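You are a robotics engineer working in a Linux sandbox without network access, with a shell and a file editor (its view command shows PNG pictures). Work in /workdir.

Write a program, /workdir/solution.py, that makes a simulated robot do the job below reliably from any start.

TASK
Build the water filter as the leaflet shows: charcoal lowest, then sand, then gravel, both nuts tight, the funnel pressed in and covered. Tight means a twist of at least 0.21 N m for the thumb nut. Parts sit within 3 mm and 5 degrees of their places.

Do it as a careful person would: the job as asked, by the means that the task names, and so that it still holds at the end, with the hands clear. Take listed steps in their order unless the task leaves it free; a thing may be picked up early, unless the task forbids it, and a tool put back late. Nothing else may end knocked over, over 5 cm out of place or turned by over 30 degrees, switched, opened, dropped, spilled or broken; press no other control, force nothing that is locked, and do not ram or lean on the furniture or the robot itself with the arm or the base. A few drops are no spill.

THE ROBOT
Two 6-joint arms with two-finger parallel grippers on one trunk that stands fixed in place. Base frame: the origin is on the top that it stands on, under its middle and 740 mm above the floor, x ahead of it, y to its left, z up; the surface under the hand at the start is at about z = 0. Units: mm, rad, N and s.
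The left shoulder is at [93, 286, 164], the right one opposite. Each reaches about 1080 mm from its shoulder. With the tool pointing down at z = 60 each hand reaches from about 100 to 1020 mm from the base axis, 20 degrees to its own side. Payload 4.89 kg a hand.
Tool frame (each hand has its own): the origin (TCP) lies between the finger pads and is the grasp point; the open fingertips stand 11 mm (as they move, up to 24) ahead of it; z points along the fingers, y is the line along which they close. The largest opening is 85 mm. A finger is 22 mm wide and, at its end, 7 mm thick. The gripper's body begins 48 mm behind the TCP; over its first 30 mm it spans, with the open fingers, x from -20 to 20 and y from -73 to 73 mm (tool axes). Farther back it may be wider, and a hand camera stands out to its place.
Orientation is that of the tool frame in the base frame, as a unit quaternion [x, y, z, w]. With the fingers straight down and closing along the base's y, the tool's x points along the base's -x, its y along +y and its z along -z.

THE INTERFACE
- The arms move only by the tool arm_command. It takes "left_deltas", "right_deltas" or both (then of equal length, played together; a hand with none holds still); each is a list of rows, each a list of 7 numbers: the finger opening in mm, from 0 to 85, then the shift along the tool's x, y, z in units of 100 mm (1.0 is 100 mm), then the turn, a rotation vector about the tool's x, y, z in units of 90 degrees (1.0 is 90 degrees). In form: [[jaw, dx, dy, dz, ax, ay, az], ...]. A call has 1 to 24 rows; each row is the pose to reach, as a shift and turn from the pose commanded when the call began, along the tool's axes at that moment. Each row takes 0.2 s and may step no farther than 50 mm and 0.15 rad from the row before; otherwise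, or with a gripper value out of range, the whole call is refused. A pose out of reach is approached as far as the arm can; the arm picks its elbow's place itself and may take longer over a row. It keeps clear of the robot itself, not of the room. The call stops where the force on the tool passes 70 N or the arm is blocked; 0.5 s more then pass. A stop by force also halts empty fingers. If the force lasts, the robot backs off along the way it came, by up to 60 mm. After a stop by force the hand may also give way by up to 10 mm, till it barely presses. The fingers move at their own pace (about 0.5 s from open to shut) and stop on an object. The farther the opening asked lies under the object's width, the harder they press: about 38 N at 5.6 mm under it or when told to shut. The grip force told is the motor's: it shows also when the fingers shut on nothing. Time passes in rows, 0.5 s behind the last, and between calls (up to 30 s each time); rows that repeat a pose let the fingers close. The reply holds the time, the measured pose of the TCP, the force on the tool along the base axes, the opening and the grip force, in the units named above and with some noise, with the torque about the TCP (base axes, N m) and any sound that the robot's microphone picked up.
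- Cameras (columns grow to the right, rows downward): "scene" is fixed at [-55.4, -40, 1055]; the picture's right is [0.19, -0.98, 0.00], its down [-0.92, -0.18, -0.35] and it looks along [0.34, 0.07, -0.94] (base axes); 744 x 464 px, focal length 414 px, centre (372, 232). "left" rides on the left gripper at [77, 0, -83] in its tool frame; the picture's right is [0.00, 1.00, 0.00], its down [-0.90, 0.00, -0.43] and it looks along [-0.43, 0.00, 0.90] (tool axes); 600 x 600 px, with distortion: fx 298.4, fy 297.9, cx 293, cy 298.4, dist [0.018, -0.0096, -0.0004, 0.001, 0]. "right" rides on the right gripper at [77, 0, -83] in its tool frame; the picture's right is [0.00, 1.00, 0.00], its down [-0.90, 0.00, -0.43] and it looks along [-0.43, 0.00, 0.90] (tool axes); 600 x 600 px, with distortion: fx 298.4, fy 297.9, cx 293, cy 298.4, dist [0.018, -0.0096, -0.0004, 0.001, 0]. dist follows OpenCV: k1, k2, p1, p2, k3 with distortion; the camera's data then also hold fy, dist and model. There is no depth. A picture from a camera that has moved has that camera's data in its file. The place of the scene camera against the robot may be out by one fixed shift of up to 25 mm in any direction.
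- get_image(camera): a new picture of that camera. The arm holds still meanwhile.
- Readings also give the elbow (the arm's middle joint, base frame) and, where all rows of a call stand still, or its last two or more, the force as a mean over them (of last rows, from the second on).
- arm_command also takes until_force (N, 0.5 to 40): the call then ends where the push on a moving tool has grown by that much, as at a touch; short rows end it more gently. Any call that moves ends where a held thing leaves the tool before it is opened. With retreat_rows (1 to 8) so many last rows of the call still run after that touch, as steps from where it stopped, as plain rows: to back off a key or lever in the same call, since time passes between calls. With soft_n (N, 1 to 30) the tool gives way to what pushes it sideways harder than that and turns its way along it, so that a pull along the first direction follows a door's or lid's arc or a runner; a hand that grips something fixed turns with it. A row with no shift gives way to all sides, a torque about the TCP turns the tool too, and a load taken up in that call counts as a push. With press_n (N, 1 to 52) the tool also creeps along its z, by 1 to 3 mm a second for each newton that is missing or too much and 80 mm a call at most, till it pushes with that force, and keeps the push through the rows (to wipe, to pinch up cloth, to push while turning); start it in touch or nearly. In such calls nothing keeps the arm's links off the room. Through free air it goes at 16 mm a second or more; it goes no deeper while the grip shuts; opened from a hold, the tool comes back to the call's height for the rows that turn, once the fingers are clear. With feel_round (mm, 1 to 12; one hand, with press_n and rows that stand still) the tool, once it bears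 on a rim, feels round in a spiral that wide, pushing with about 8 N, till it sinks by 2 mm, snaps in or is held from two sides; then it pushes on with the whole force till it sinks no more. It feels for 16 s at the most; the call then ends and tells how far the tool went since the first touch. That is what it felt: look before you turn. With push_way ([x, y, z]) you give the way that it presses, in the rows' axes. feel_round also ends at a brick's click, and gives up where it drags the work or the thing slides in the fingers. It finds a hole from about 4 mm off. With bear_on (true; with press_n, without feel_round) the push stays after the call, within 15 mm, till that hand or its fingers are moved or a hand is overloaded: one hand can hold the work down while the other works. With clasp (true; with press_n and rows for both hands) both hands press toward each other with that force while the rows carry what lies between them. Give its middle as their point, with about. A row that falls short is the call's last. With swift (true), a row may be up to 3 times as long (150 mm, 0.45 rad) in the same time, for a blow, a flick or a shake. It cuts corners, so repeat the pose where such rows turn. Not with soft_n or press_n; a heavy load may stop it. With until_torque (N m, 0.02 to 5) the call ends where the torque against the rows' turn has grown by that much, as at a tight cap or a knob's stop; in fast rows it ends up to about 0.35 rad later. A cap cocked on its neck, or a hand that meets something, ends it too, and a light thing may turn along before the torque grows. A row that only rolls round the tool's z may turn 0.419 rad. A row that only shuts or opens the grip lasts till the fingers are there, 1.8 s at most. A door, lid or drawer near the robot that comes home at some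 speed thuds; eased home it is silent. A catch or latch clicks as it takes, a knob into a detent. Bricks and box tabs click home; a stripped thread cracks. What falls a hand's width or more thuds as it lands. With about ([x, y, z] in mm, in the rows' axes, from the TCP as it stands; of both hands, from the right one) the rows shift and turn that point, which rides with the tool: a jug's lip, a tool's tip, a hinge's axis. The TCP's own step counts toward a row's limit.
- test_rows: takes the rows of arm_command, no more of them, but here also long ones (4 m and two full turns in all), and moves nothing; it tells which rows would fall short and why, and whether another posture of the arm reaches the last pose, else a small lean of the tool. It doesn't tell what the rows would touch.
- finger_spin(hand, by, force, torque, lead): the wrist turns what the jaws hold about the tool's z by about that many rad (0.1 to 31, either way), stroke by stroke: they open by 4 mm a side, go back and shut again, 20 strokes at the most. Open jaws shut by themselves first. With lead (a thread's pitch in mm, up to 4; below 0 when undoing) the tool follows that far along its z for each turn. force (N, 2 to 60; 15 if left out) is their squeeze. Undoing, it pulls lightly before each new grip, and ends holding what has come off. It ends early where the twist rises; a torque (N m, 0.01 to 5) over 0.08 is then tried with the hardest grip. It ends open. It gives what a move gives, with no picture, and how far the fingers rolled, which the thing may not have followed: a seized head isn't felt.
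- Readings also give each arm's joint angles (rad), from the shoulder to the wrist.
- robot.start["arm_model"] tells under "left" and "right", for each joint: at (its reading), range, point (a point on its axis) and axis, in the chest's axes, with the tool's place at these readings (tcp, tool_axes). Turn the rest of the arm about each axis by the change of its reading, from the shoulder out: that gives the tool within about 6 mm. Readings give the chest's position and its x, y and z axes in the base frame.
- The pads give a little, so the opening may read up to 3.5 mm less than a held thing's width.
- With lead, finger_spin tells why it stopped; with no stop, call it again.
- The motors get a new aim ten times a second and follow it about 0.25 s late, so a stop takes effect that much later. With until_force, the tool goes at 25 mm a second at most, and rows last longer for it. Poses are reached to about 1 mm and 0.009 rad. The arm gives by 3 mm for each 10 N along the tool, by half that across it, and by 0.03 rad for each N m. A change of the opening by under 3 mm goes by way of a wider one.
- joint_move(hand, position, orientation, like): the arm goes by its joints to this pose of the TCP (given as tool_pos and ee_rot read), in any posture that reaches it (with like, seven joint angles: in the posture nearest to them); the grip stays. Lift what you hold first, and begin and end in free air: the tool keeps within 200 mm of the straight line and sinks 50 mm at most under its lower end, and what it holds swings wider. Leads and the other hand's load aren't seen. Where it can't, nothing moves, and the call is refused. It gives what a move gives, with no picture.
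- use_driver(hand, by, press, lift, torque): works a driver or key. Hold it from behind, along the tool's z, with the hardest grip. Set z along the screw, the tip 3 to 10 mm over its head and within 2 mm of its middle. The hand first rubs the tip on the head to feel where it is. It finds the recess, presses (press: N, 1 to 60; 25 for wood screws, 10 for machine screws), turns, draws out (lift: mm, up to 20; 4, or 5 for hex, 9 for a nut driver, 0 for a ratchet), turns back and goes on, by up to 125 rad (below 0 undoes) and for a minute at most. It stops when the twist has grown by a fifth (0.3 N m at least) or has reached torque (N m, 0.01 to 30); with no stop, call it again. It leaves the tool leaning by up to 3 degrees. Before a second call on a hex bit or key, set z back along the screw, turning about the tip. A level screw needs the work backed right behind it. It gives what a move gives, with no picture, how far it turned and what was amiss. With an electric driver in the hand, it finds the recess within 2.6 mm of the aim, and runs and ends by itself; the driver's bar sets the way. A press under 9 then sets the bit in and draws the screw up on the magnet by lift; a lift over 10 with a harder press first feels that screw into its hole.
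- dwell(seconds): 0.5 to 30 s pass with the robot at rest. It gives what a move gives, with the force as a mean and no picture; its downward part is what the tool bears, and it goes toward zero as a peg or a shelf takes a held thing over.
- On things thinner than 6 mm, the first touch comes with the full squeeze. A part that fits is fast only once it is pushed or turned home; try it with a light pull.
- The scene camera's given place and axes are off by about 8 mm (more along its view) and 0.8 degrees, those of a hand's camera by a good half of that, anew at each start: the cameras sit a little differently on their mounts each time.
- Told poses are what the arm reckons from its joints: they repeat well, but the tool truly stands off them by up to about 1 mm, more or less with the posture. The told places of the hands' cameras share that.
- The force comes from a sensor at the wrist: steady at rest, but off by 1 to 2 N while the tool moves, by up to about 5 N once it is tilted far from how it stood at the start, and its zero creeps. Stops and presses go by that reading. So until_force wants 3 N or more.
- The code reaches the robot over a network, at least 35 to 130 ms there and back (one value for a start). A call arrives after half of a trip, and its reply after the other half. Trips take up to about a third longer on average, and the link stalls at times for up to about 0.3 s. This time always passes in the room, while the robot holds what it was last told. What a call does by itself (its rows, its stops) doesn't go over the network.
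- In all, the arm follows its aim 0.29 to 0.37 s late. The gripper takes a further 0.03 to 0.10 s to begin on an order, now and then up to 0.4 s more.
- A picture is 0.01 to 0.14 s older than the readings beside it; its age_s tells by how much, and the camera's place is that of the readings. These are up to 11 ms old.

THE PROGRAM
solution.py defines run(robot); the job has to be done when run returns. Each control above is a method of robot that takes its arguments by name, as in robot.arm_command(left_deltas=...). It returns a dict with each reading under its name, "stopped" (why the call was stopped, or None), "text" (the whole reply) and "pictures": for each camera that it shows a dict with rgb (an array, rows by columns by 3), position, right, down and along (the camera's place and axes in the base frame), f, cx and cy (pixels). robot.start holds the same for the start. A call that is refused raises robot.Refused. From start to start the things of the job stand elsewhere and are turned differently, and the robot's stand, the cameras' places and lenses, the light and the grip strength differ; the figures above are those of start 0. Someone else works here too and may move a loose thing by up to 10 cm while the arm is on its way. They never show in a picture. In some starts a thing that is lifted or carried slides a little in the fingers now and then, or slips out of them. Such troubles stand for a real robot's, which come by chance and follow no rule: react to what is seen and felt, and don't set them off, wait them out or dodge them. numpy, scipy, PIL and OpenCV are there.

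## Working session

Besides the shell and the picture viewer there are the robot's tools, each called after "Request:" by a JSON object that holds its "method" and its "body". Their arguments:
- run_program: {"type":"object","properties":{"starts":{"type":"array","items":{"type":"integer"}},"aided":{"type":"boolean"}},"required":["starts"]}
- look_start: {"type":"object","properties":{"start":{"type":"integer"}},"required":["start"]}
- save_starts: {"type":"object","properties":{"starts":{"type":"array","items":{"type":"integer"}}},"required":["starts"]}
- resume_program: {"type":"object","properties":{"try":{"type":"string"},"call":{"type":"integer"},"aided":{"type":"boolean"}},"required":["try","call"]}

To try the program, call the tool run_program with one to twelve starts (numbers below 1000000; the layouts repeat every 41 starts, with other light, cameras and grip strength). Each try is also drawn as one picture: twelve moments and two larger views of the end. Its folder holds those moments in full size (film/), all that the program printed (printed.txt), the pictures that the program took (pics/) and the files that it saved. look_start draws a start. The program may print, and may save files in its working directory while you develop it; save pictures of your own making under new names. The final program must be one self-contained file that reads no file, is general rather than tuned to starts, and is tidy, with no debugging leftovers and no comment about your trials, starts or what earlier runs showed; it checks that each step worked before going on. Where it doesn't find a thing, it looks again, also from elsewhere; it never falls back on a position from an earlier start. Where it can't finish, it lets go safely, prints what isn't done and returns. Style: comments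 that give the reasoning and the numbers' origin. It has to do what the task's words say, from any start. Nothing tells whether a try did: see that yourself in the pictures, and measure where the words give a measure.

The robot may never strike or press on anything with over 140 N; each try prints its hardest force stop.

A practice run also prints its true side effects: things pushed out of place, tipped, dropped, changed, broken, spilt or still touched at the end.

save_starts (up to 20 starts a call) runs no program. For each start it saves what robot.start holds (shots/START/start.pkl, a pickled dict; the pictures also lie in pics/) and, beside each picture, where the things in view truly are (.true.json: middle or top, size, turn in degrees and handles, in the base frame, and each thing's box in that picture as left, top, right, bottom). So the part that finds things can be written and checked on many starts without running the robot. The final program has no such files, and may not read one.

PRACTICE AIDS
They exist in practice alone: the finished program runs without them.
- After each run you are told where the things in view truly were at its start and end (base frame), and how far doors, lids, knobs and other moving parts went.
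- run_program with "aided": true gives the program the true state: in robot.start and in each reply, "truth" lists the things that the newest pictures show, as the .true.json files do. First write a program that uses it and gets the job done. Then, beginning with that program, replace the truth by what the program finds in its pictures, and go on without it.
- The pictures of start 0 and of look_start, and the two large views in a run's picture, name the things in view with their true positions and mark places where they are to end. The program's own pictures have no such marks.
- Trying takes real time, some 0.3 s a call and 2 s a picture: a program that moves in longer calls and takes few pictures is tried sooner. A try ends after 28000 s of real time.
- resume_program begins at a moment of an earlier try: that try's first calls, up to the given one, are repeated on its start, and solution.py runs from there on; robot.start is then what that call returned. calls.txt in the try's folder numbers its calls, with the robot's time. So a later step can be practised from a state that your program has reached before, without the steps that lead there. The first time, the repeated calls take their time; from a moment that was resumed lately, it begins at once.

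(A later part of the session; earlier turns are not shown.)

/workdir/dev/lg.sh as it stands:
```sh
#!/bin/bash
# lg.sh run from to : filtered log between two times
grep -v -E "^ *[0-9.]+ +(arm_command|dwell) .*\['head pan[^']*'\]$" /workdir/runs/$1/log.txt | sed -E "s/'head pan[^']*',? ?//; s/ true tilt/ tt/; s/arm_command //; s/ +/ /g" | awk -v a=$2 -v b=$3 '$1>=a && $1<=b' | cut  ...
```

```bash
cd /workdir; dev/lg.sh 014_start3 590 800 190 | grep -v -E "slid\?" | head -40; echo; dev/lg.sh 014_start23 440 1500 175 | grep -v -E "stand 0|slid\?"
```

```text
 593.0 shut 18.2 40.4 [396.5 318.9 107.5] F [-0.2 0. 1.4]
 595.2 insert:first sleeve pic 49
 595.2 route 354 to [336.4 131.6 354.3] cpu 0.2
 607.6 load first sleeve 0.50 at [336.5 137.2 300.6] tilt 1.7 | err [-0.5 0.2 -1.4] tt 2 moved [1.5 1. 3.3] [0.1 1.5 0. ]
 607.6 stand 0.62 at [331.6 79.4 111.6] tilt 0.0 | err [-0.4 1.4 0.6] tt 0 dyaw -0.3
 611.6 load first sleeve 0.46 at [336.6 135. 282.9] tilt 1.1 | err [-0.4 -1. -4.1] tt 1 moved [-1.6 0.2 2.5] [-0.3 0.3 0. ]
 611.6 stand 0.50 at [331.6 79.2 111.6] tilt 0.0 | err [-0.4 1.2 0.6] tt 0 dyaw -0.3
 621.2 {'until_force': 12} [336.0, 134.4, 234.1] F [-0.1, 4.2, -1.8] w 18.2 ['stopped in row 22 (left hand): TOUCH']
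 629.9 {'press_n': 8, 'feel_round': 4} [336.6, 142.5, 175.8] F [-0.5, 1.4, 1.0] w 18.2 ['the left tool went since the first touch: [0.6, 8.3, -58.6]']
 632.0 PRINT first sleeve: nothing bears it in its seat
 632.0 set_down:first sleeve pic 51
 632.0 route 402 to [307.9 -97.5 162.1] cpu 0.2
 648.5 survey:first sleeve pic 51
 722.4 stand 0.69 at [331.6 78.8 111.6] tilt 0.1 | err [-0.4 0.8 0.6] tt 0 dyaw -0.2
 722.4 stock cpu 10 stand 0.69 at [331.6 78.8 111.5] tilt 0.0 | err [-0.4 0.8 0.5] tt 0 dyaw -0.2
 722.4 first sleeve 0.56 at [301. -91.3 11.2] tilt 91.9 | err [0. 2.7 2.2] tt 90
 722.4 grasp:first sleeve pic 63
 722.4 grip right w 20 spin 90 lean 45 tool lean 47 risk 0.0 prospect 25.5 cpu 6.4
 752.2 hover first sleeve 0.34 at [295.2 -83.8 11.2] tilt 91.9 | err [-5.8 10.2 2.2] tt 90 moved [ 6.1 3.9 -6.2] [ 1.8 -0.1 1.7]
 752.2 grip right w 20 spin 90 lean 45 tool lean 47 risk 0.0 prospect 25.5 cpu 7.2
 766.0 hover first sleeve 0.36 at [296.6 -83.8 11.2] tilt 91.9 | err [-4.4 10.2 2.2] tt 90 moved [-0.7 0.8 0.9] [-0.2 0. -0.2]
 774.8 shut 18.2 40.0 [311.4 -92.9 26.8] F [ 1.7 -0.4 3.1]
 776.9 insert:first sleeve pic 65
 776.9 route 287 to [326.9 145.8 287. ] cpu 0.4
 788.8 load first sleeve 0.39 at [331.9 135.7 295.3] tilt 3.7 | err [-5.1 3.7 0.3] tt 2 moved [-8.4 2.1 3.9] [ 0.3 -3.8 0. ]
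 788.8 stand 0.56 at [330.6 78.4 111.4] tilt 0.1 | err [-1.4 0.4 0.4] tt 0 dyaw 0.3
 788.8 route 496 to [347.3 148.7 297.3] cpu 0.1
 790.8 PRINT first sleeve: out of reach
 790.8 set_down:first sleeve pic 66
 790.8 route 523 to [294.6 -89.2 96.3] cpu 0.1
 792.0 PRINT first sleeve: out of reach
 792.0 set_down:first sleeve pic 66
 792.0 route 523 to [294.6 -89.2 96.3] cpu 0.1
 793.4 PRINT first sleeve: out of reach
 793.4 set_down:first sleeve pic 66
 793.4 route 522 to [294.6 -89.2 96.3] cpu 0.1
 794.8 PRINT first sleeve: out of reach
 794.8 set_down:first sleeve pic 66
 794.8 route 523 to [294.6 -89.2 96.3] cpu 0.1
 796.1 PRINT first sleeve: out of reach

 442.0 insert:second sleeve pic 37
 442.0 route 395 to [ 211.8 -168.2 354.3] cpu 0.2
 452.8 load second sleeve 0.50 at [ 208.9 -164.5 303.9] tilt 0.3 | err [-0.1 -0.5 0.9] tt 0 moved [0.2 0.9 0.9] [ 0.2 -0.3 0. ]
 452.8 route 363 to [ 213.1 -163.9 363.1] cpu 0.1
 462.8 load second sleeve 0.46 at [ 211.7 -164.8 304.3] tilt 1.9 | err [ -1.3 24.2 -14.7] tt 22 moved [-0.1 0.7 0.7] [-0.7 -1.9 0. ]
 466.6 load second sleeve 0.46 at [ 210.2 -161. 286.3] tilt 1.2 | err [ -1.8 25. -12.7] tt 24 moved [ 0.5 0.6 -2.4] [-1.1 -1.1 0. ]
 475.1 {'until_force': 12} [211.2, -161.6, 243.9] F [-1.0, -6.0, 0.5] w 18.4 ['stopped in row 20 (left hand): TOUCH']
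 483.8 {'press_n': 8, 'feel_round': 4} [209.6, -172.4, 181.8] F [-2.1, -4.0, 1.1] w 18.4 ['the left tool went since the first touch: [-1.5, -11.3, -61.9]']
 485.8 PRINT second sleeve: nothing bears it in its seat
 485.8 set_down:second sleeve pic 40
 485.8 route 370 to [331.5 13.2 160.4] cpu 0.1
 498.9 survey:second sleeve pic 40
 580.0 second sleeve 0.64 at [332. 21.6 11.9] tilt 92.6 | err [-1. 0.6 2.9] tt 90
 580.0 grasp:second sleeve pic 52
 580.0 grip right w 20 spin -75 lean 60 tool lean 33 risk 0.3 prospect 24.5 cpu 4.4
 610.5 hover second sleeve 0.55 at [334.9 20.4 11.9] tilt 92.6 | err [ 1.9 -0.6 2.9] tt 90 moved [ 0.6 -3.1 -0. ] [ 0. 0. -0.]
 618.2 shut 18.8 30.8 [339. 32.2 30.1] F [ 2.8 -0.6 1.4]
 620.5 insert:second sleeve pic 53
 620.5 route 320 to [ 224.7 -179.2 316.5] cpu 0.2
 624.5 {} [294.7, -140.4, 312.2] F [1.3, 0.6, -0.3] w 0.0 ['heard: thud', 'stopped in row 16 (right hand): the held thing left the tool']
 624.5 PRINT second sleeve: it left the fingers
 624.5 survey:second sleeve pic 53
 696.0 second sleeve 0.63 at [206.3 215.2 11.7] tilt 87.7 | err [ -5.7 267.2 -130.3] tt 0
 696.0 grasp:second sleeve pic 65
 696.0 grip left w 20 spin -90 lean 30 tool lean 58 risk 15.7 prospect 19.4 cpu 4.4
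 735.1 hover second sleeve 0.66 at [185.4 207. 11.7] tilt 87.7 | err [ -26.6 259. -130.3] tt 0 moved [-11.9 -0.3 -19. ] [-0. -0. 0.]
 735.1 grip left w 20 spin 90 lean 45 tool lean 43 risk 6.9 prospect 19.9 cpu 4.4
 749.0 hover second sleeve 0.61 at [161.1 198. 11.7] tilt 87.7 | err [ -50.9 250. -130.3] tt 0 moved [ 19.1 1. -17.5] [0.5 0. 0.5]
 749.0 grip left w 20 spin 90 lean 45 tool lean 43 risk 2.3 prospect 19.9 cpu 4.8
 757.0 hover second sleeve 0.62 at [157.5 196.4 11.7] tilt 87.7 | err [ -54.5 248.4 -130.3] tt 0 moved [ 2.9 -0.1 -2.7] [0.1 0. 0.1]
 763.7 {'until_force': 4} [114.5, 178.9, 29.0] F [-1.3, -0.3, 1.6] w 44.0 ['stopped in row 7 (left hand): TOUCH']
 765.9 shut 8.0 31.1 [112.3 178.4 31. ] F [-2. 0.1 2.3]
 768.4 PRINT second sleeve: the fingers did not get hold of it
 768.4 survey:second sleeve pic 68
 845.4 second sleeve 0.62 at [ 559.7 -697.5 24.7] tilt 73.2 | err [ 225.7 -571.5 15.7] tt 90
 845.4 grasp:second sleeve pic 80
 845.4 grip right w 20 spin 150 lean 45 tool lean 58 risk 284.1 prospect 19.7 cpu 5.4
 876.1 {'until_force': 4} [546.2, -585.7, 280.6] F [3.5, 0.5, 0.4] w 43.6 ['stopped in row 19 (right hand): TOUCH']
 876.1 PRINT second sleeve: the hand met something on its way down
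 876.1 survey:second sleeve pic 80
 949.6 second sleeve 0.59 at [ 569.4 -694.1 33.2] tilt 62.8 | err [ 235.4 -568.1 24.2] tt 90
 949.6 grasp:second sleeve pic 92
 949.6 grip right w 20 spin 180 lean 45 tool lean 66 risk 238.7 prospect 19.7 cpu 5.8
 974.6 {} [479.5, -711.6, 371.5] F [2.5, 0.3, 0.6] w 43.6 ['the right wrist leant on something, up to 41 N', 'stopped in row 3 (right hand): the arm was blocked (hand on somet
 974.6 PRINT second sleeve: stopped in row 3 (right hand): the arm was blocked (hand on something outside); the commanded pose is now the measured one
 974.6 survey:second sleeve pic 92
 975.6 {} [479.1, -711.4, 371.7] F [2.6, 0.6, 0.6] w 43.6 ['the right wrist leant on something, up to 19 N']
 981.4 {} [359.6, -389.6, 352.7] F [0.4, -0.6, -0.2] w 84.8 ['the right wrist leant on something, up to 19 N']
1049.1 second sleeve 0.62 at [205.8 216.8 11. ] tilt 88.4 | err [ -6.2 268.8 -131. ] tt 0
1049.1 grasp:second sleeve pic 104
1049.1 grip left w 20 spin -90 lean 30 tool lean 59 risk 15.6 prospect 22.6 cpu 4.4
1100.4 hover second sleeve 0.59 at [182.7 207.5 11. ] tilt 88.4 | err [ -29.3 259.5 -131. ] tt 0 moved [-12.9 0. -21.3] [ 0.2 -0. -0.1]
1100.4 grip left w 20 spin -90 lean 30 tool lean 59 risk 6.2 prospect 22.6 cpu 4.5
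1100.4 route None to [ 69.9 155.1 72.1] cpu 0.1
1100.4 route None to [ 69.9 155.1 72.1] cpu 1.1
1100.4 PRINT second sleeve: there is no free way
1100.4 survey:second sleeve pic 105
1179.8 second sleeve 0.57 at [191.7 210.4 13.5] tilt 94.3 | err [ -20.3 262.4 -128.5] tt 0
1179.8 grasp:second sleeve pic 117
1179.8 grip left w 20 spin -90 lean 30 tool lean 64 risk 9.0 prospect 21.7 cpu 3.3
1194.4 route None to [ 72.1 161.3 60.8] cpu 2.2
1194.4 route None to [ 72.1 161.3 60.8] cpu 1.2
1194.4 PRINT second sleeve: there is no free way
1194.4 survey:second sleeve pic 117
1277.6 second sleeve 0.63 at [206.9 216. 10.9] tilt 91.5 | err [ -5.1 268. -131.1] tt 0
1277.6 grasp:second sleeve pic 129
1277.6 grip left w 20 spin -90 lean 30 tool lean 62 risk 15.2 prospect 24.5 cpu 4.8
1327.0 hover second sleeve 0.72 at [179. 205.1 10.9] tilt 91.5 | err [ -33. 257.1 -131.1] tt 0 moved [-14.2 -0.2 -26.3] [ 0.2 0. -0.1]
1327.0 grip left w 20 spin -90 lean 45 tool lean 47 risk 4.5 prospect 22.2 cpu 4.3
1341.8 hover second sleeve 0.68 at [175.1 203.3 10.9] tilt 91.5 | err [ -36.9 255.3 -131.1] tt 0 moved [-3. 0.2 -3.1] [-0.1 -0. 0.1]
1347.7 {'until_force': 4} [129.4, 184.8, 30.7] F [-2.2, -0.3, 1.1] w 44.4 ['stopped in row 4 (left hand): TOUCH']
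1349.8 shut 8.8 30.5 [127.4 184.4 32.7] F [ 0.1 -0.2 0.3]
1352.3 PRINT second sleeve: the fingers did not get hold of it
1352.3 survey:second sleeve pic 131
1424.0 second sleeve 0.63 at [206.4 215.7 11.7] tilt 87.6 | err [ -5.6 267.7 -130.3] tt 0
1424.0 grasp:second sleeve pic 143
1424.0 grip right w 20 spin 105 lean 60 tool lean 29 risk 17.5 prospect 24.2 cpu 5.8
1450.1 hover second sleeve 0.68 at [178.9 204. 11.7] tilt 87.6 | err [ -33.1 256. -130.3] tt 0 moved [ 26.6 0. -13.7] [0.1 0. 0.3]
1450.1 grip left w 20 spin 90 lean 60 tool lean 28 risk 5.2 prospect 18.8 cpu 6.4
1483.9 hover second sleeve 0.66 at [179.2 205.5 11.7] tilt 87.6 | err [ -32.8 257.5 -130.3] tt 0 moved [-0.7 1.3 0.5] [-0.2 0. -0.3]
1490.3 {'until_force': 4} [138.9, 187.3, 32.2] F [-0.9, -0.4, 0.5] w 44.4 ['stopped in row 6 (left hand): TOUCH']
1492.4 shut 8.8 31.1 [137.7 186.4 34.6] F [-0.3 0.5 0.6]
1494.9 PRINT second sleeve: the fingers did not get hold of it
```

```bash
cd /workdir; dev/lg.sh 014_start7 960 1300 210 | grep -v -E "slid\?" | tail -22; echo; dev/lg.sh 014_start16 160 208 175 | grep -v -E "stand 0|slid\?" | head -9; echo;  dev/lg.sh 014_start25 560 1560 160 | grep -v -E "stand 0|slid\?|survey:|grasp:"
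```

```text
1233.9 dwell {'seconds': 0.6} [290.2, -230.3, 330.1] F [0.8, -0.5, 0.0] w 85.2 ['hardest press of base, trunk or arm so far: 70 N']
1236.3 {} [290.0, -300.0, 329.1] F [0.4, -0.5, 0.1] w 85.2 ['hardest press of base, trunk or arm so far: 70 N']
1237.5 dwell {'seconds': 0.6} [290.0, -300.0, 329.1] F [0.6, -0.5, 0.0] w 85.2 ['hardest press of base, trunk or arm so far: 70 N']
1243.2 {} [-138.9, -741.3, 472.2] F [0.3, -0.4, 0.7] w 85.2 ['hardest press of base, trunk or arm so far: 70 N']
1244.5 {} [-177.8, -723.3, 475.7] F [0.4, -0.1, 1.0] w 85.2 ['hardest press of base, trunk or arm so far: 70 N']
1251.0 {} [234.9, 690.1, 420.2] F [-0.5, 0.7, -0.4] w 85.2 ['hardest press of base, trunk or arm so far: 70 N']
1256.1 {} [319.2, 351.7, 345.2] F [0.1, 0.6, 0.0] w 85.2 ['hardest press of base, trunk or arm so far: 70 N']
1258.0 {} [289.2, 299.2, 330.5] F [0.7, 1.1, -0.3] w 85.2 ['hardest press of base, trunk or arm so far: 70 N']
1259.2 dwell {'seconds': 0.6} [289.3, 299.2, 330.5] F [0.4, 1.1, 0.1] w 85.2 ['hardest press of base, trunk or arm so far: 70 N']
1262.6 {} [290.1, 299.8, 329.5] F [-0.2, 0.3, -0.6] w 85.2 ['hardest press of base, trunk or arm so far: 70 N']
1263.8 dwell {'seconds': 0.6} [290.1, 299.8, 329.5] F [-0.3, 0.5, -0.4] w 85.2 ['hardest press of base, trunk or arm so far: 70 N']
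1266.6 {} [360.2, 160.2, 330.7] F [-0.5, 1.4, -0.6] w 85.2 ['hardest press of base, trunk or arm so far: 70 N']
1267.7 dwell {'seconds': 0.6} [360.2, 160.3, 330.7] F [-0.6, 1.2, -0.7] w 85.2 ['hardest press of base, trunk or arm so far: 70 N']
1270.1 {} [429.6, 229.4, 330.2] F [-0.3, 0.1, -0.8] w 85.2 ['hardest press of base, trunk or arm so far: 70 N']
1271.3 dwell {'seconds': 0.6} [429.6, 229.3, 330.2] F [-1.0, 0.5, -0.9] w 85.2 ['hardest press of base, trunk or arm so far: 70 N']
1276.1 {} [290.5, 230.3, 328.8] F [0.3, 1.1, -0.3] w 85.2 ['hardest press of base, trunk or arm so far: 70 N']
1277.3 dwell {'seconds': 0.6} [290.5, 230.3, 328.8] F [0.6, 1.3, -0.1] w 85.2 ['hardest press of base, trunk or arm so far: 70 N']
1279.7 {} [289.7, 300.1, 330.4] F [0.1, 0.6, -0.9] w 85.2 ['hardest press of base, trunk or arm so far: 70 N']
1280.8 dwell {'seconds': 0.6} [289.7, 300.1, 330.4] F [0.1, 0.6, -0.3] w 85.2 ['hardest press of base, trunk or arm so far: 70 N']
1280.8 PRINT second nut: the stand is not to be seen
1280.8 survey:second nut pic 96
1298.2 {} [285.0, 302.5, 325.2] F [0.3, 0.9, -0.1] w 85.2 ['hardest press of base, trunk or arm so far: 70 N']

 160.6 {'until_force': 5} [181.5, 122.7, 58.9] F [0.4, -0.1, 0.3] w 53.2 ['stopped in row 3 (right hand): TOUCH']
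 160.6 lower True height -0.2
 163.6 inspect:cup pic 15
 164.7 off [-0.3 0.6 1. ] cup 0.65 at [181. 123.5 38.9] tilt 1.0 | err [-1. -0.5 0.9] tt 0
 164.7 grasp:spout plate pic 16
 164.7 grip left w 54 spin 180 lean 45 tool lean 47 risk 0.6 prospect 0 cpu 0.5
 196.7 hover spout plate 0.76 at [215.5 440.3 16.8] tilt 24.2 | err [-0.5 0.3 -0.2] tt 25 dyaw -0.3 moved [-0.1 0.9 0.6] [ 0.1 -0.1 0.1]
 204.8 shut 54.0 43.4 [236. 489.7 35.7] F [ 1.8 -0.2 -0.1]
 206.8 insert:spout plate pic 17

 562.0 load first sleeve 0.47 at [372.8 -19.4 284.9] tilt 0.4 | err [ 1.8 0.6 -1.1] tt 1 moved [-0.2 -0. 0.1] [-0. -0.3 -0. ]
 573.7 {'until_force': 5} [373.0, -17.6, 195.3] F [5.1, 4.2, -1.7] w 19.9 ['stopped in row 6 (right hand): TOUCH']
 591.6 {'press_n': 8, 'feel_round': 4} [376.3, -23.2, 189.6] F [4.6, 3.4, 5.6] w 18.5 ['the right tool went since the first touch: [3.3, -5.7, -0.9]']
 595.0 {'until_force': 5} [376.3, -23.3, 189.7] F [2.4, 2.9, -0.5] w 18.5 ['stopped in row 4 (right hand): TOUCH']
 595.0 lower True height -1.8
 597.6 inspect:first sleeve pic 59
 598.8 PRINT first sleeve: the stand is not to be seen
 673.4 first sleeve 0.59 at [-107.5 140.4 26.9] tilt 70.7 | err [-457.5 -74.6 -32.1] tt 0
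 673.4 grip left w 20 spin 150 lean 30 tool lean 60 risk 8.1 prospect 26 cpu 9.9
 707.3 hover first sleeve 0.72 at [-113. 132.5 26.9] tilt 70.7 | err [-463. -82.5 -32.1] tt 0 moved [-8.6 -0.4 4.3] [0.9 3.4 2.1]
 707.3 grip left w 20 spin 150 lean 30 tool lean 60 risk 10.2 prospect 26 cpu 10.5
 721.2 hover first sleeve 0.55 at [-110.2 141.7 26.9] tilt 70.7 | err [-460.2 -73.3 -32.1] tt 0 moved [ 9.4 -1.6 -1.4] [1.4 5.7 3.4]
 721.2 grip left w 20 spin 150 lean 30 tool lean 60 risk 8.7 prospect 26 cpu 11.5
 736.0 hover first sleeve 0.47 at [-104.6 126.8 26.9] tilt 70.7 | err [-454.6 -88.2 -32.1] tt 0 moved [-11.5 7.6 -7.8] [0.1 0.4 0.2]
 736.0 PRINT first sleeve: it does not stay in one place
 810.4 first sleeve 0.59 at [-108.2 138.3 34.5] tilt 61.1 | err [-458.2 -76.7 -24.5] tt 0
 810.4 grip right w 20 spin 0 lean 15 tool lean 62 risk 4.5 prospect 25.7 cpu 10.5
 839.8 hover first sleeve 0.20 at [-93.9 132.8 34.5] tilt 61.1 | err [-443.9 -82.2 -24.5] tt 0 moved [ 8.7 -4.8 -11.6] [ 1.1 -7.7 4. ]
 839.8 PRINT first sleeve: it is not where it was
 913.3 first sleeve 0.59 at [ 514.6 -628.2 14.3] tilt 95.1 | err [ 137.6 -605.2 -127.7] tt 0
 913.3 grip right w 20 spin 105 lean 105 tool lean 11 risk 85.3 prospect -inf cpu 3.9
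 950.8 hover first sleeve 0.43 at [ 518.3 -646.7 14.3] tilt 95.1 | err [ 141.3 -623.7 -127.7] tt 0 moved [-18.3 3. 3.5] [ 0.3 -0.2 1.7]
 950.8 grip right w 20 spin 105 lean 105 tool lean 11 risk 122.9 prospect -inf cpu 4.0
 968.4 hover first sleeve 0.41 at [ 518.9 -672.5 14.3] tilt 95.1 | err [ 141.9 -649.5 -127.7] tt 0 moved [-25.4 0.4 4.5] [ 0.1 -0. 0.4]
 968.4 grip right w 20 spin 105 lean 120 tool lean 25 risk 169.4 prospect -26 cpu 3.9
 988.4 hover first sleeve 0.43 at [ 519.3 -679.3 14.3] tilt 95.1 | err [ 142.3 -656.3 -127.7] tt 0 moved [-6.1 0.5 2.9] [-0. 0. -0.]
 988.4 PRINT first sleeve: it does not stay in one place
1069.4 first sleeve 0.58 at [ 515. -629. 14.7] tilt 92.1 | err [ 138. -606. -127.3] tt 0
1069.4 grip right w 20 spin 105 lean 105 tool lean 18 risk 35.1 prospect -26 cpu 3.6
1108.1 hover first sleeve 0.42 at [ 517.3 -638.9 14.7] tilt 92.1 | err [ 140.3 -615.9 -127.3] tt 0 moved [-9.5 2.2 2.7] [ 0.2 -0.1 0.6]
1108.1 grip right w 20 spin 105 lean 105 tool lean 18 risk 44.5 prospect -26 cpu 3.8
1124.0 hover first sleeve 0.42 at [ 518. -649.7 14.7] tilt 92.1 | err [ 141. -626.7 -127.3] tt 0 moved [-10.5 0.7 2.6] [-0. 0. -0.]
1124.0 grip right w 20 spin 105 lean 105 tool lean 18 risk 54.4 prospect -26 cpu 3.7
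1141.3 hover first sleeve 0.28 at [ 517.1 -661.8 14.7] tilt 92.1 | err [ 140.1 -638.8 -127.3] tt 0 moved [-11.8 -0.9 2.5] [ 0.2 -0.2 0.9]
1141.3 PRINT first sleeve: it is not where it was
1220.4 first sleeve 0.59 at [ 516.3 -632.4 11.5] tilt 87.8 | err [ 139.3 -609.4 -130.5] tt 0
1220.4 grip right w 20 spin 96 lean 90 tool lean 10 risk 94.3 prospect -26 cpu 3.6
1258.2 hover first sleeve 0.41 at [ 519.1 -635.5 11.5] tilt 87.8 | err [ 142.1 -612.5 -130.5] tt 0 moved [-3. 2.8 0.6] [-0. 0.1 -0.6]
1262.0 {'until_force': 4} [510.7, -608.2, 63.8] F [-0.7, 0.6, -0.4] w 44.9 ['stopped in row 10 (right hand): TOUCH']
1265.3 PRINT first sleeve: the fingers did not get hold of it
1346.2 first sleeve 0.60 at [ 520.7 -590.9 11.5] tilt 87.9 | err [ 143.7 -567.9 -130.5] tt 0
1346.2 grip right w 20 spin -90 lean 30 tool lean 58 risk 40.7 prospect 25.6 cpu 3.9
1395.5 hover first sleeve 0.45 at [ 526.7 -585.7 11.5] tilt 87.9 | err [ 149.7 -562.7 -130.5] tt 0 moved [-2.3 -6. -4.6] [-1.1 -0.1 0.7]
1395.5 grip right w 20 spin -90 lean 30 tool lean 58 risk 36.0 prospect 25.6 cpu 3.5
1410.0 hover first sleeve 0.46 at [ 527.5 -588. 11.5] tilt 87.9 | err [ 150.5 -565. -130.5] tt 0 moved [ 1.3 -0.9 1.9] [-0.3 -0. 0.2]
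1418.2 shut 2.9 29.3 [ 528.2 -540.2 27.9] F [-0.8 2.3 6.5]
1421.3 PRINT first sleeve: the fingers did not get hold of it
1494.2 first sleeve 0.51 at [377.7 -22.8 141.3] tilt 0.0 | err [ 0.7 0.2 -0.7] tt 0
1494.2 grip left w 20 spin -75 lean 0 tool lean 0 risk 5.3 prospect 26 cpu 17.1
1534.9 hover second sleeve 0.54 at [348.5 214.1 58.6] tilt 0.0 | err [-1.5 -0.9 -0.4] tt 0 moved [-0.1 -0.4 0. ] [ 0. 0. -0.]
1542.9 shut 19.9 33.7 [348.9 213.7 107.8] F [-0.7 0.8 0.5]
1545.2 insert:second sleeve pic 158
1545.2 route 355 to [266. -33.2 354.7] cpu 0.1
1550.9 load second sleeve 0.46 at [264.7 -33.9 305.1] tilt 0.5 | err [-0.3 -0.9 -1.9] tt 0 moved [ 0.9 -0.9 0.5] [ 0.3 0.1 -0. ]
1554.5 load second sleeve 0.44 at [265. -32.9 283.8] tilt 0.2 | err [ 1. -0.9 -3.2] tt 0 moved [-0.5 -0.2 0.9] [0.2 0.4 0. ]
```

```bash
cd /workdir; sed -i "s/| cut -c1/| grep -v -E \"\\\\\\\\['hardest press[^']*'\\\\\\\\]\$\" | cut -c1/" dev/lg.sh; cat dev/lg.sh | tail -1; dev/lg.sh 014_start7 960 1235 260 | grep -v -E "slid\?|hardest.*'\]$" | tail -22; grep -h -E "leant|hardest" runs/014_start*/log.txt | grep -o -E "'(the [a-z]+ [a-z ]+leant[^']*|hardest[^']*)'" | sort | uniq -c; grep -n -m2 -B3 hardest runs/014_start7/log.txt | cut -c1-300
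```

```text
grep -v -E "^ *[0-9.]+ +(arm_command|dwell) .*\['head pan[^']*'\]$" /workdir/runs/$1/log.txt | sed -E "s/'head pan[^']*',? ?//; s/ true tilt/ tt/; s/arm_command //; s/ +/ /g" | awk -v a=$2 -v b=$3 '$1>=a && $1<=b' | grep -v -E "\\['hardest press[^']*'\\]$" | cut -c1-${4:-190}
 976.2 insert:second nut pic 79
 976.2 route 280 to [ 357.7 -197.3 279. ] cpu 0.1
 981.1 load second nut 0.55 at [ 358.8 -195.8 255.4] tilt 2.6 | err [ 0.8 1.2 -2.6] tt 0 moved [-0.7 1. 3.6] [-1.3 -2.4 -0. ]
 981.1 stand 0.63 at [ 344.9 -142.9 111.6] tilt 0.2 | err [-1.1 1.1 0.6] tt 0 dyaw 0.4
 981.1 set_down:second nut pic 80
 981.1 route 279 to [270.5 -0.1 81.6] cpu 0.1
 993.5 grasp:second nut pic 80
 993.5 grip right w 30 spin 45 lean 0 tool lean 0 risk 0.0 prospect 26 cpu 1.0
 998.3 hover second nut 0.63 at [268.3 -1.7 7.5] tilt 0.0 | err [-1.7 0.3 -0.5] tt 0 moved [ 2.4 -0. -0. ] [-0. 0. -0.]
1005.9 shut 28.8 34.8 [268.5 -1.3 28.2] F [0.9 0. 1. ]
1008.2 insert:second nut pic 81
1008.2 route 280 to [ 357.9 -197.4 279. ] cpu 0.2
1013.2 load second nut 0.52 at [ 359.1 -196.3 256.9] tilt 2.1 | err [ 0.1 1.7 -2.1] tt 1 moved [-0.8 0.9 1.8] [-1.7 -1.4 0. ]
1013.2 stand 0.64 at [ 344.8 -143. 111.5] tilt 0.1 | err [-1.2 1. 0.5] tt 0 dyaw 0.4
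1016.9 load second nut 0.55 at [ 358.3 -196.4 238.3] tilt 0.8 | err [ 0.3 1.6 -2.7] tt 2 moved [-0.5 0. 0.7] [ 0.4 -0.6 -0. ]
1016.9 stand 0.61 at [ 344.7 -142.8 111.3] tilt 0.2 | err [-1.3 1.2 0.3] tt 0 dyaw 0.4
1042.1 lower True height -3.7
1042.1 tighten:second nut pic 83
1203.3 finger_spin {'force': 15, 'torque': 0.3} [357.8, -205.1, 232.9] F [0.2, -0.4, 0.2] w 44.4 roll -0.424 T [0.04, 0.02, -0.01] ['hardest press of base, trunk or arm so far: 70 N', 'fingers rolled: 3.962', 'strokes: 4', 'stopped: the twist at the wrist rose
1205.7 inspect:second nut pic 83
1206.9 PRINT second nut: the stand is not to be seen
1206.9 survey:second nut pic 84
    211 'hardest press of base, trunk or arm so far: 70 N'
    184 'hardest press of base, trunk or arm so far: 80 N'
      1 'the left forearm leant on something, up to 80 N'
      1 'the right forearm leant on something, up to 10 N'
      2 'the right forearm leant on something, up to 12 N'
      1 'the right forearm leant on something, up to 13 N'
      1 'the right forearm leant on something, up to 14 N'
      1 'the right forearm leant on something, up to 19 N'
      1 'the right forearm leant on something, up to 6 N'
      1 'the right forearm leant on something, up to 7 N'
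      1 'the right forearm leant on something, up to 70 N'
      1 'the right forearm leant on something, up to 8 N'
      1 'the right forearm leant on something, up to 9 N'
      2 'the right wrist leant on something, up to 19 N'
      1 'the right wrist leant on something, up to 41 N'
204- 911.8      stand 0.63 at [ 344.4 -143.1  111.6] tilt 0.1 | err [-1.6  0.9  0.6] true tilt 0 dyaw 0.3
205- 911.8 set_down:second nut pic 76
206- 911.8    route 279 to [268.    0.6  81. ] cpu 0.1
207: 923.5     arm_command {'until_force': 4} [268.1, 5.0, 41.3] F [0.7, -0.6, -0.1] w 29.2  ['the right forearm leant on something, up to 70 N', 'hardest press of base, trunk or arm so far: 70 N', 'stopped in row 14 (right hand): the arm was blocked (forearm on something outside)']
208: 924.5     arm_command {} [268.1, 5.0, 41.3] F [0.8, -0.5, 0.1] w 43.2  ['hardest press of base, trunk or arm so far: 70 N']
```

```bash
cd /workdir; grep -h finger_spin runs/014_start*/log.txt | sed -E "s/ +/ /g; s/finger_spin \{[^}]*\}//; s/'hardest[^']*'//; s/the twist at the wrist //" | cut -c1-190 | head -48; for s in 0 2 18 21 34 25; do dev/lg.sh 014_start$s 0 3000 170 | grep -A7 -B3 "press_in" | grep -E "snap|press_n|until|lower"; echo; done | head -40
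```

```text
 620.5  [416.0, -60.7, 235.5] F [0.2, 0.3, -0.9] w 44.4 roll -2.691 T [-0.03, 0.04, 0.0] ['fingers rolled: 18.5', 'strokes: 7']
 680.0  [415.8, -60.1, 232.5] F [-1.0, -0.6, -0.9] w 44.4 roll -2.686 T [0.09, -0.12, -0.02] ['fingers rolled: 15.708', 'strokes: 6']
 713.5  [415.7, -60.1, 232.7] F [0.0, 0.2, -0.2] w 44.4 roll -0.33 T [-0.03, 0.03, -0.02] ['fingers rolled: 3.56', 'strokes: 4', 'stopped: rose to the torque asked for']
 832.2  [305.1, -78.0, 235.3] F [-0.2, -0.1, 0.1] w 45.1 roll 2.569 T [0.02, -0.04, -0.03] ['fingers rolled: 18.326', 'strokes: 7']
 894.7  [305.0, -78.2, 232.0] F [0.1, -0.2, 0.7] w 44.1 roll 2.573 T [0.03, -0.01, -0.03] ['fingers rolled: 15.708', 'strokes: 6']
 930.0  [304.7, -78.2, 231.9] F [0.1, -0.1, 0.4] w 44.4 roll -0.396 T [0.03, -0.02, -0.04] ['fingers rolled: 3.997', 'strokes: 4', 'stopped: rose to the torque asked for']
 638.0  [452.3, 25.4, 235.2] F [0.5, 0.1, 0.3] w 44.5 roll -2.716 T [-0.01, 0.06, 0.0] ['fingers rolled: 18.675', 'strokes: 7']
 700.6  [453.1, 25.3, 233.1] F [0.2, 1.1, 0.0] w 44.8 roll -2.721 T [-0.15, 0.03, 0.0] ['fingers rolled: 15.708', 'strokes: 6']
 734.2  [452.9, 25.3, 233.3] F [0.3, 0.5, -0.3] w 44.0 roll -0.047 T [-0.08, 0.03, 0.0] ['fingers rolled: 3.56', 'strokes: 4', 'stopped: rose to the torque asked for']
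 837.1  [354.8, -30.8, 235.7] F [0.6, -0.1, 0.8] w 44.0 roll -2.56 T [0.0, 0.08, 0.0] ['fingers rolled: 17.977', 'strokes: 7']
 899.3  [354.2, -30.5, 233.3] F [0.2, 0.2, 0.5] w 44.0 roll -2.559 T [-0.05, 0.01, 0.0] ['fingers rolled: 15.708', 'strokes: 6']
 934.4  [354.0, -30.5, 233.3] F [0.2, 0.6, 0.1] w 44.0 roll 0.349 T [-0.08, 0.01, 0.01] ['fingers rolled: 3.997', 'strokes: 4', 'stopped: rose to the torque asked for']
 708.6  [325.6, 77.0, 238.3] F [-0.3, -0.3, 0.8] w 44.4 roll -2.658 T [0.04, -0.04, 0.01] ['fingers rolled: 18.151', 'strokes: 7']
 771.1  [324.8, 77.4, 235.0] F [-0.1, -0.1, 0.7] w 44.4 roll -2.649 T [0.0, 0.0, 0.02] ['fingers rolled: 15.708', 'strokes: 6']
 838.0  [324.4, 78.5, 233.8] F [0.0, 0.0, 0.8] w 44.4 roll -0.56 T [0.01, 0.04, -0.01] ['fingers rolled: 11.205', 'strokes: 7']
 863.6  [324.9, 77.8, 233.2] F [0.1, -0.2, 0.6] w 44.0 roll -0.124 T [0.03, 0.03, -0.01] ['fingers rolled: 2.112', 'strokes: 4', 'stopped: rose to the torque asked for']
1059.2  [328.2, -34.6, 237.4] F [-0.2, -0.3, 1.3] w 44.4 roll -2.595 T [0.04, 0.01, 0.01] ['fingers rolled: 18.326', 'strokes: 7']
1120.8  [327.7, -34.3, 235.8] F [0.4, 0.2, 1.0] w 44.4 roll -2.594 T [-0.01, 0.09, 0.02] ['fingers rolled: 15.708', 'strokes: 6']
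1172.5  [327.9, -34.5, 234.8] F [0.7, -0.1, 1.2] w 44.4 roll -0.035 T [0.02, 0.15, 0.01] ['fingers rolled: 6.301', 'strokes: 6', 'stopped: rose to the torque asked for']
 862.3  [314.2, 122.1, 238.3] F [0.6, -0.2, 1.2] w 44.8 roll 2.676 T [0.03, 0.11, 0.0] ['fingers rolled: 18.5', 'strokes: 7']
 926.2  [314.2, 123.0, 235.5] F [0.5, -0.3, 1.1] w 45.2 roll 2.674 T [0.04, 0.08, 0.0] ['fingers rolled: 15.708', 'strokes: 6']
 971.3  [313.9, 123.3, 234.3] F [-0.1, 0.1, 1.4] w 44.4 roll 0.257 T [-0.03, 0.01, 0.01] ['fingers rolled: 6.65', 'strokes: 5', 'stopped: rose to the torque asked for']
1072.1  [311.0, 10.6, 236.0] F [0.3, -0.9, 0.6] w 44.4 roll 2.628 T [0.11, 0.07, 0.01] ['fingers rolled: 18.326', 'strokes: 7']
1136.0  [311.4, 10.8, 232.5] F [-0.2, -1.0, 1.1] w 44.4 roll 2.628 T [0.13, -0.01, 0.01] ['fingers rolled: 15.708', 'strokes: 6']
1171.6  [311.3, 10.6, 232.9] F [0.3, -0.7, 1.6] w 44.4 roll -0.564 T [0.06, 0.06, 0.01] ['fingers rolled: 3.944', 'strokes: 4', 'stopped: rose to the torque asked for']
1773.7  [378.3, -22.3, 236.1] F [-1.4, -0.7, -0.5] w 44.4 roll 2.662 T [0.1, -0.17, 0.01] [, 'fingers rolled: 18.326', 'strokes: 7']
1833.8  [378.9, -21.8, 232.3] F [-0.4, -0.1, -1.0] w 44.4 roll 2.66 T [0.01, -0.03, 0.01] [, 'fingers rolled: 15.708', 'strokes: 6']
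1868.8  [379.1, -21.5, 232.8] F [-0.6, -0.7, -1.3] w 44.4 roll -0.515 T [0.09, -0.06, 0.01] [, 'fingers rolled: 3.997', 'strokes: 4', 'stopped: rose to the torque asked for']
2056.7  [266.4, -31.8, 235.7] F [-0.6, -1.2, -1.0] w 44.4 roll 2.728 T [0.17, -0.06, 0.02] [, 'fingers rolled: 18.5', 'strokes: 7']
2118.4  [266.4, -32.2, 232.3] F [0.0, 0.2, -1.0] w 44.4 roll 2.552 T [-0.03, 0.02, 0.02] [, 'fingers rolled: 15.533', 'strokes: 6']
2152.4  [265.9, -32.5, 232.4] F [-0.1, -0.9, -1.7] w 44.4 roll -0.543 T [0.12, 0.01, 0.02] [, 'fingers rolled: 4.171', 'strokes: 4', 'stopped: rose to the torque asked for']
 631.5  [352.4, 17.2, 235.3] F [-0.3, -0.6, 0.1] w 44.9 roll 2.655 T [0.06, -0.08, -0.01] ['fingers rolled: 18.326', 'strokes: 7']
 693.6  [352.2, 17.5, 232.1] F [-0.3, -0.7, 0.4] w 44.5 roll 2.663 T [0.07, -0.07, -0.01] ['fingers rolled: 15.708', 'strokes: 6']
 728.3  [351.8, 17.0, 233.7] F [0.0, -0.2, 0.2] w 44.5 roll -0.353 T [0.02, -0.03, 0.0] ['fingers rolled: 3.979', 'strokes: 4', 'stopped: rose to the torque asked for']
 857.9  [340.4, -95.1, 234.1] F [-0.4, -0.2, -0.4] w 45.2 roll -2.669 T [-0.02, -0.07, -0.01] ['fingers rolled: 18.326', 'strokes: 7']
 920.2  [339.1, -95.8, 229.9] F [-0.2, 0.2, 0.1] w 43.9 roll -2.679 T [-0.06, -0.05, 0.0] ['fingers rolled: 15.708', 'strokes: 6']
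 955.3  [339.8, -96.3, 233.4] F [0.2, -0.1, -0.3] w 44.5 roll 0.309 T [-0.02, 0.03, -0.01] ['fingers rolled: 3.979', 'strokes: 4', 'stopped: rose to the torque asked for']
 791.5  [334.8, -89.4, 235.5] F [0.4, -0.2, 0.7] w 44.4 roll 2.585 T [0.02, 0.06, 0.0] ['fingers rolled: 17.977', 'strokes: 7']
 853.6  [334.7, -88.7, 233.9] F [0.1, -0.9, 0.7] w 44.4 roll 2.59 T [0.13, 0.0, 0.01] ['fingers rolled: 15.708', 'strokes: 6']
 887.9  [333.6, -89.4, 232.7] F [0.6, -0.4, 0.8] w 44.4 roll -0.298 T [0.06, 0.08, 0.01] ['fingers rolled: 3.962', 'strokes: 4', 'stopped: rose to the torque asked for']
1107.0  [358.5, -203.9, 232.7] F [0.1, -0.2, 0.3] w 44.0 roll 2.697 T [0.03, 0.0, 0.01] [, 'fingers rolled: 18.326', 'strokes: 7']
1168.0  [358.6, -204.1, 229.1] F [0.3, -0.3, 1.2] w 44.0 roll 2.688 T [0.03, 0.0, 0.0] [, 'fingers rolled: 15.708', 'strokes: 6']
1203.3  [357.8, -205.1, 232.9] F [0.2, -0.4, 0.2] w 44.4 roll -0.424 T [0.04, 0.02, -0.01] [, 'fingers rolled: 3.962', 'strokes: 4', 'stopped: rose to the torque asked for']
 986.8 {'until_force': 5} [354.1, -63.7, 258.4] F [1.2, -0.5, -0.9] w 56.7 ['stopped in row 4 (left hand): TOUCH']
 986.8 lower True height 2.7
 989.0 {'press_n': 18} [354.1, -63.7, 258.0] F [0.8, -1.6, 17.4] w 56.7 []
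 995.7 {'press_n': 18} [353.9, -64.0, 258.2] F [0.8, -0.3, 17.3] w 56.7 []
 999.9 {'press_n': 28} [355.2, -65.0, 256.7] F [1.4, -3.6, 29.0] w 57.0 ['heard: snap']
1004.2 {'until_force': 4} [355.3, -65.3, 256.8] F [2.5, -4.5, -1.7] w 57.0 ['stopped in row 9 (left hand): TOUCH']
1006.4 {'press_n': 28} [355.1, -65.1, 256.6] F [4.8, -3.6, 28.4] w 57.0 []

1263.1 {'until_force': 4} [325.8, 22.5, 259.7] F [1.3, 0.8, 0.1] w 58.1 ['stopped in row 6 (left hand): TOUCH']
1265.5 {'press_n': 8, 'feel_round': 4} [325.6, 22.2, 252.4] F [1.2, 0.6, 1.1] w 58.1 ['the left tool went since the first touch: [0.1, 0.0, -0.8]', 'heard: snap', 'stoppe
1267.5 lower True height 0.4
1269.8 {'press_n': 18} [325.6, 22.2, 252.4] F [-2.1, 2.9, 17.8] w 58.1 []
1273.9 {'until_force': 4} [325.6, 22.2, 252.4] F [0.4, 1.0, 0.2] w 58.1 ['stopped in row 7 (left hand): TOUCH']
1276.2 {'press_n': 18} [325.6, 22.2, 252.4] F [-2.1, 2.8, 17.6] w 58.1 []

1104.5 {'until_force': 4} [405.1, -2.2, 267.1] F [-0.1, 0.7, 0.4] w 58.8 ['stopped in row 3 (left hand): TOUCH']
1109.2 {'press_n': 8, 'feel_round': 4} [403.3, -2.0, 257.2] F [-0.2, 0.5, 0.3] w 58.5 ['the left tool went since the first touch: [-1.8, 0.2, -9.8]', 'heard: snap', 'stop
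1111.1 lower True height 2.5
1113.4 {'press_n': 18} [403.3, -2.0, 257.1] F [-3.4, 2.3, 18.2] w 58.0 []
1117.5 {'until_force': 4} [403.3, -2.0, 257.2] F [-1.5, 0.3, 0.2] w 58.0 ['stopped in row 8 (left hand): TOUCH']
1119.7 {'press_n': 18} [403.3, -2.1, 257.1] F [-3.9, 2.3, 18.4] w 58.0 []

1203.5 {'until_force': 4} [314.4, 66.9, 261.2] F [-1.5, -0.9, 2.1] w 57.2 ['stopped in row 5 (right hand): TOUCH']
1207.0 {'press_n': 8, 'feel_round': 4} [313.2, 66.0, 253.1] F [-1.0, 0.1, 1.8] w 57.2 ['the right tool went since the first touch: [-0.6, -0.6, -7.9]', 'heard: snap', 'st
1209.1 lower True height 1.5
1211.4 {'press_n': 18} [313.2, 66.1, 253.0] F [-2.4, -3.5, 19.5] w 57.2 []
1215.6 {'until_force': 4} [313.2, 66.1, 253.1] F [-0.4, -1.3, 0.5] w 57.2 ['stopped in row 8 (right hand): TOUCH']
1217.9 {'press_n': 18} [313.2, 66.1, 253.0] F [-2.5, -3.4, 17.0] w 57.2 []

 987.6 {'until_force': 4} [345.4, -41.2, 261.9] F [0.1, 0.5, 0.8] w 58.1 ['stopped in row 6 (left hand): TOUCH']
 990.7 {'press_n': 8, 'feel_round': 4} [345.4, -39.5, 253.1] F [0.0, 0.4, 0.8] w 58.1 ['the left tool went since the first touch: [0.1, 1.9, -8.4]', 'heard: snap', 'stopp
 992.7 lower True height -0.5
 995.0 {'press_n': 18} [345.4, -39.5, 253.1] F [-2.2, 2.5, 16.3] w 58.1 []
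 999.2 {'until_force': 4} [345.4, -39.5, 253.1] F [-0.1, 0.3, 0.1] w 58.1 ['stopped in row 8 (left hand): TOUCH']
1001.5 {'press_n': 18} [345.4, -39.5, 253.1] F [-2.1, 2.4, 16.4] w 58.1 []

2189.5 {'until_force': 5} [321.9, -26.8, 253.1] F [1.3, 1.4, -2.4] w 57.6 ['heard: snap', 'hardest press of base, trunk or arm so far: 80 N', 'stopped in row 5 (right han
2189.5 lower True height 0.1
2195.7 {'until_force': 4} [321.9, -26.9, 253.0] F [0.2, -0.1, -1.3] w 57.6 ['hardest press of base, trunk or arm so far: 80 N', 'stopped in row 6 (right hand): TOUCH']
```

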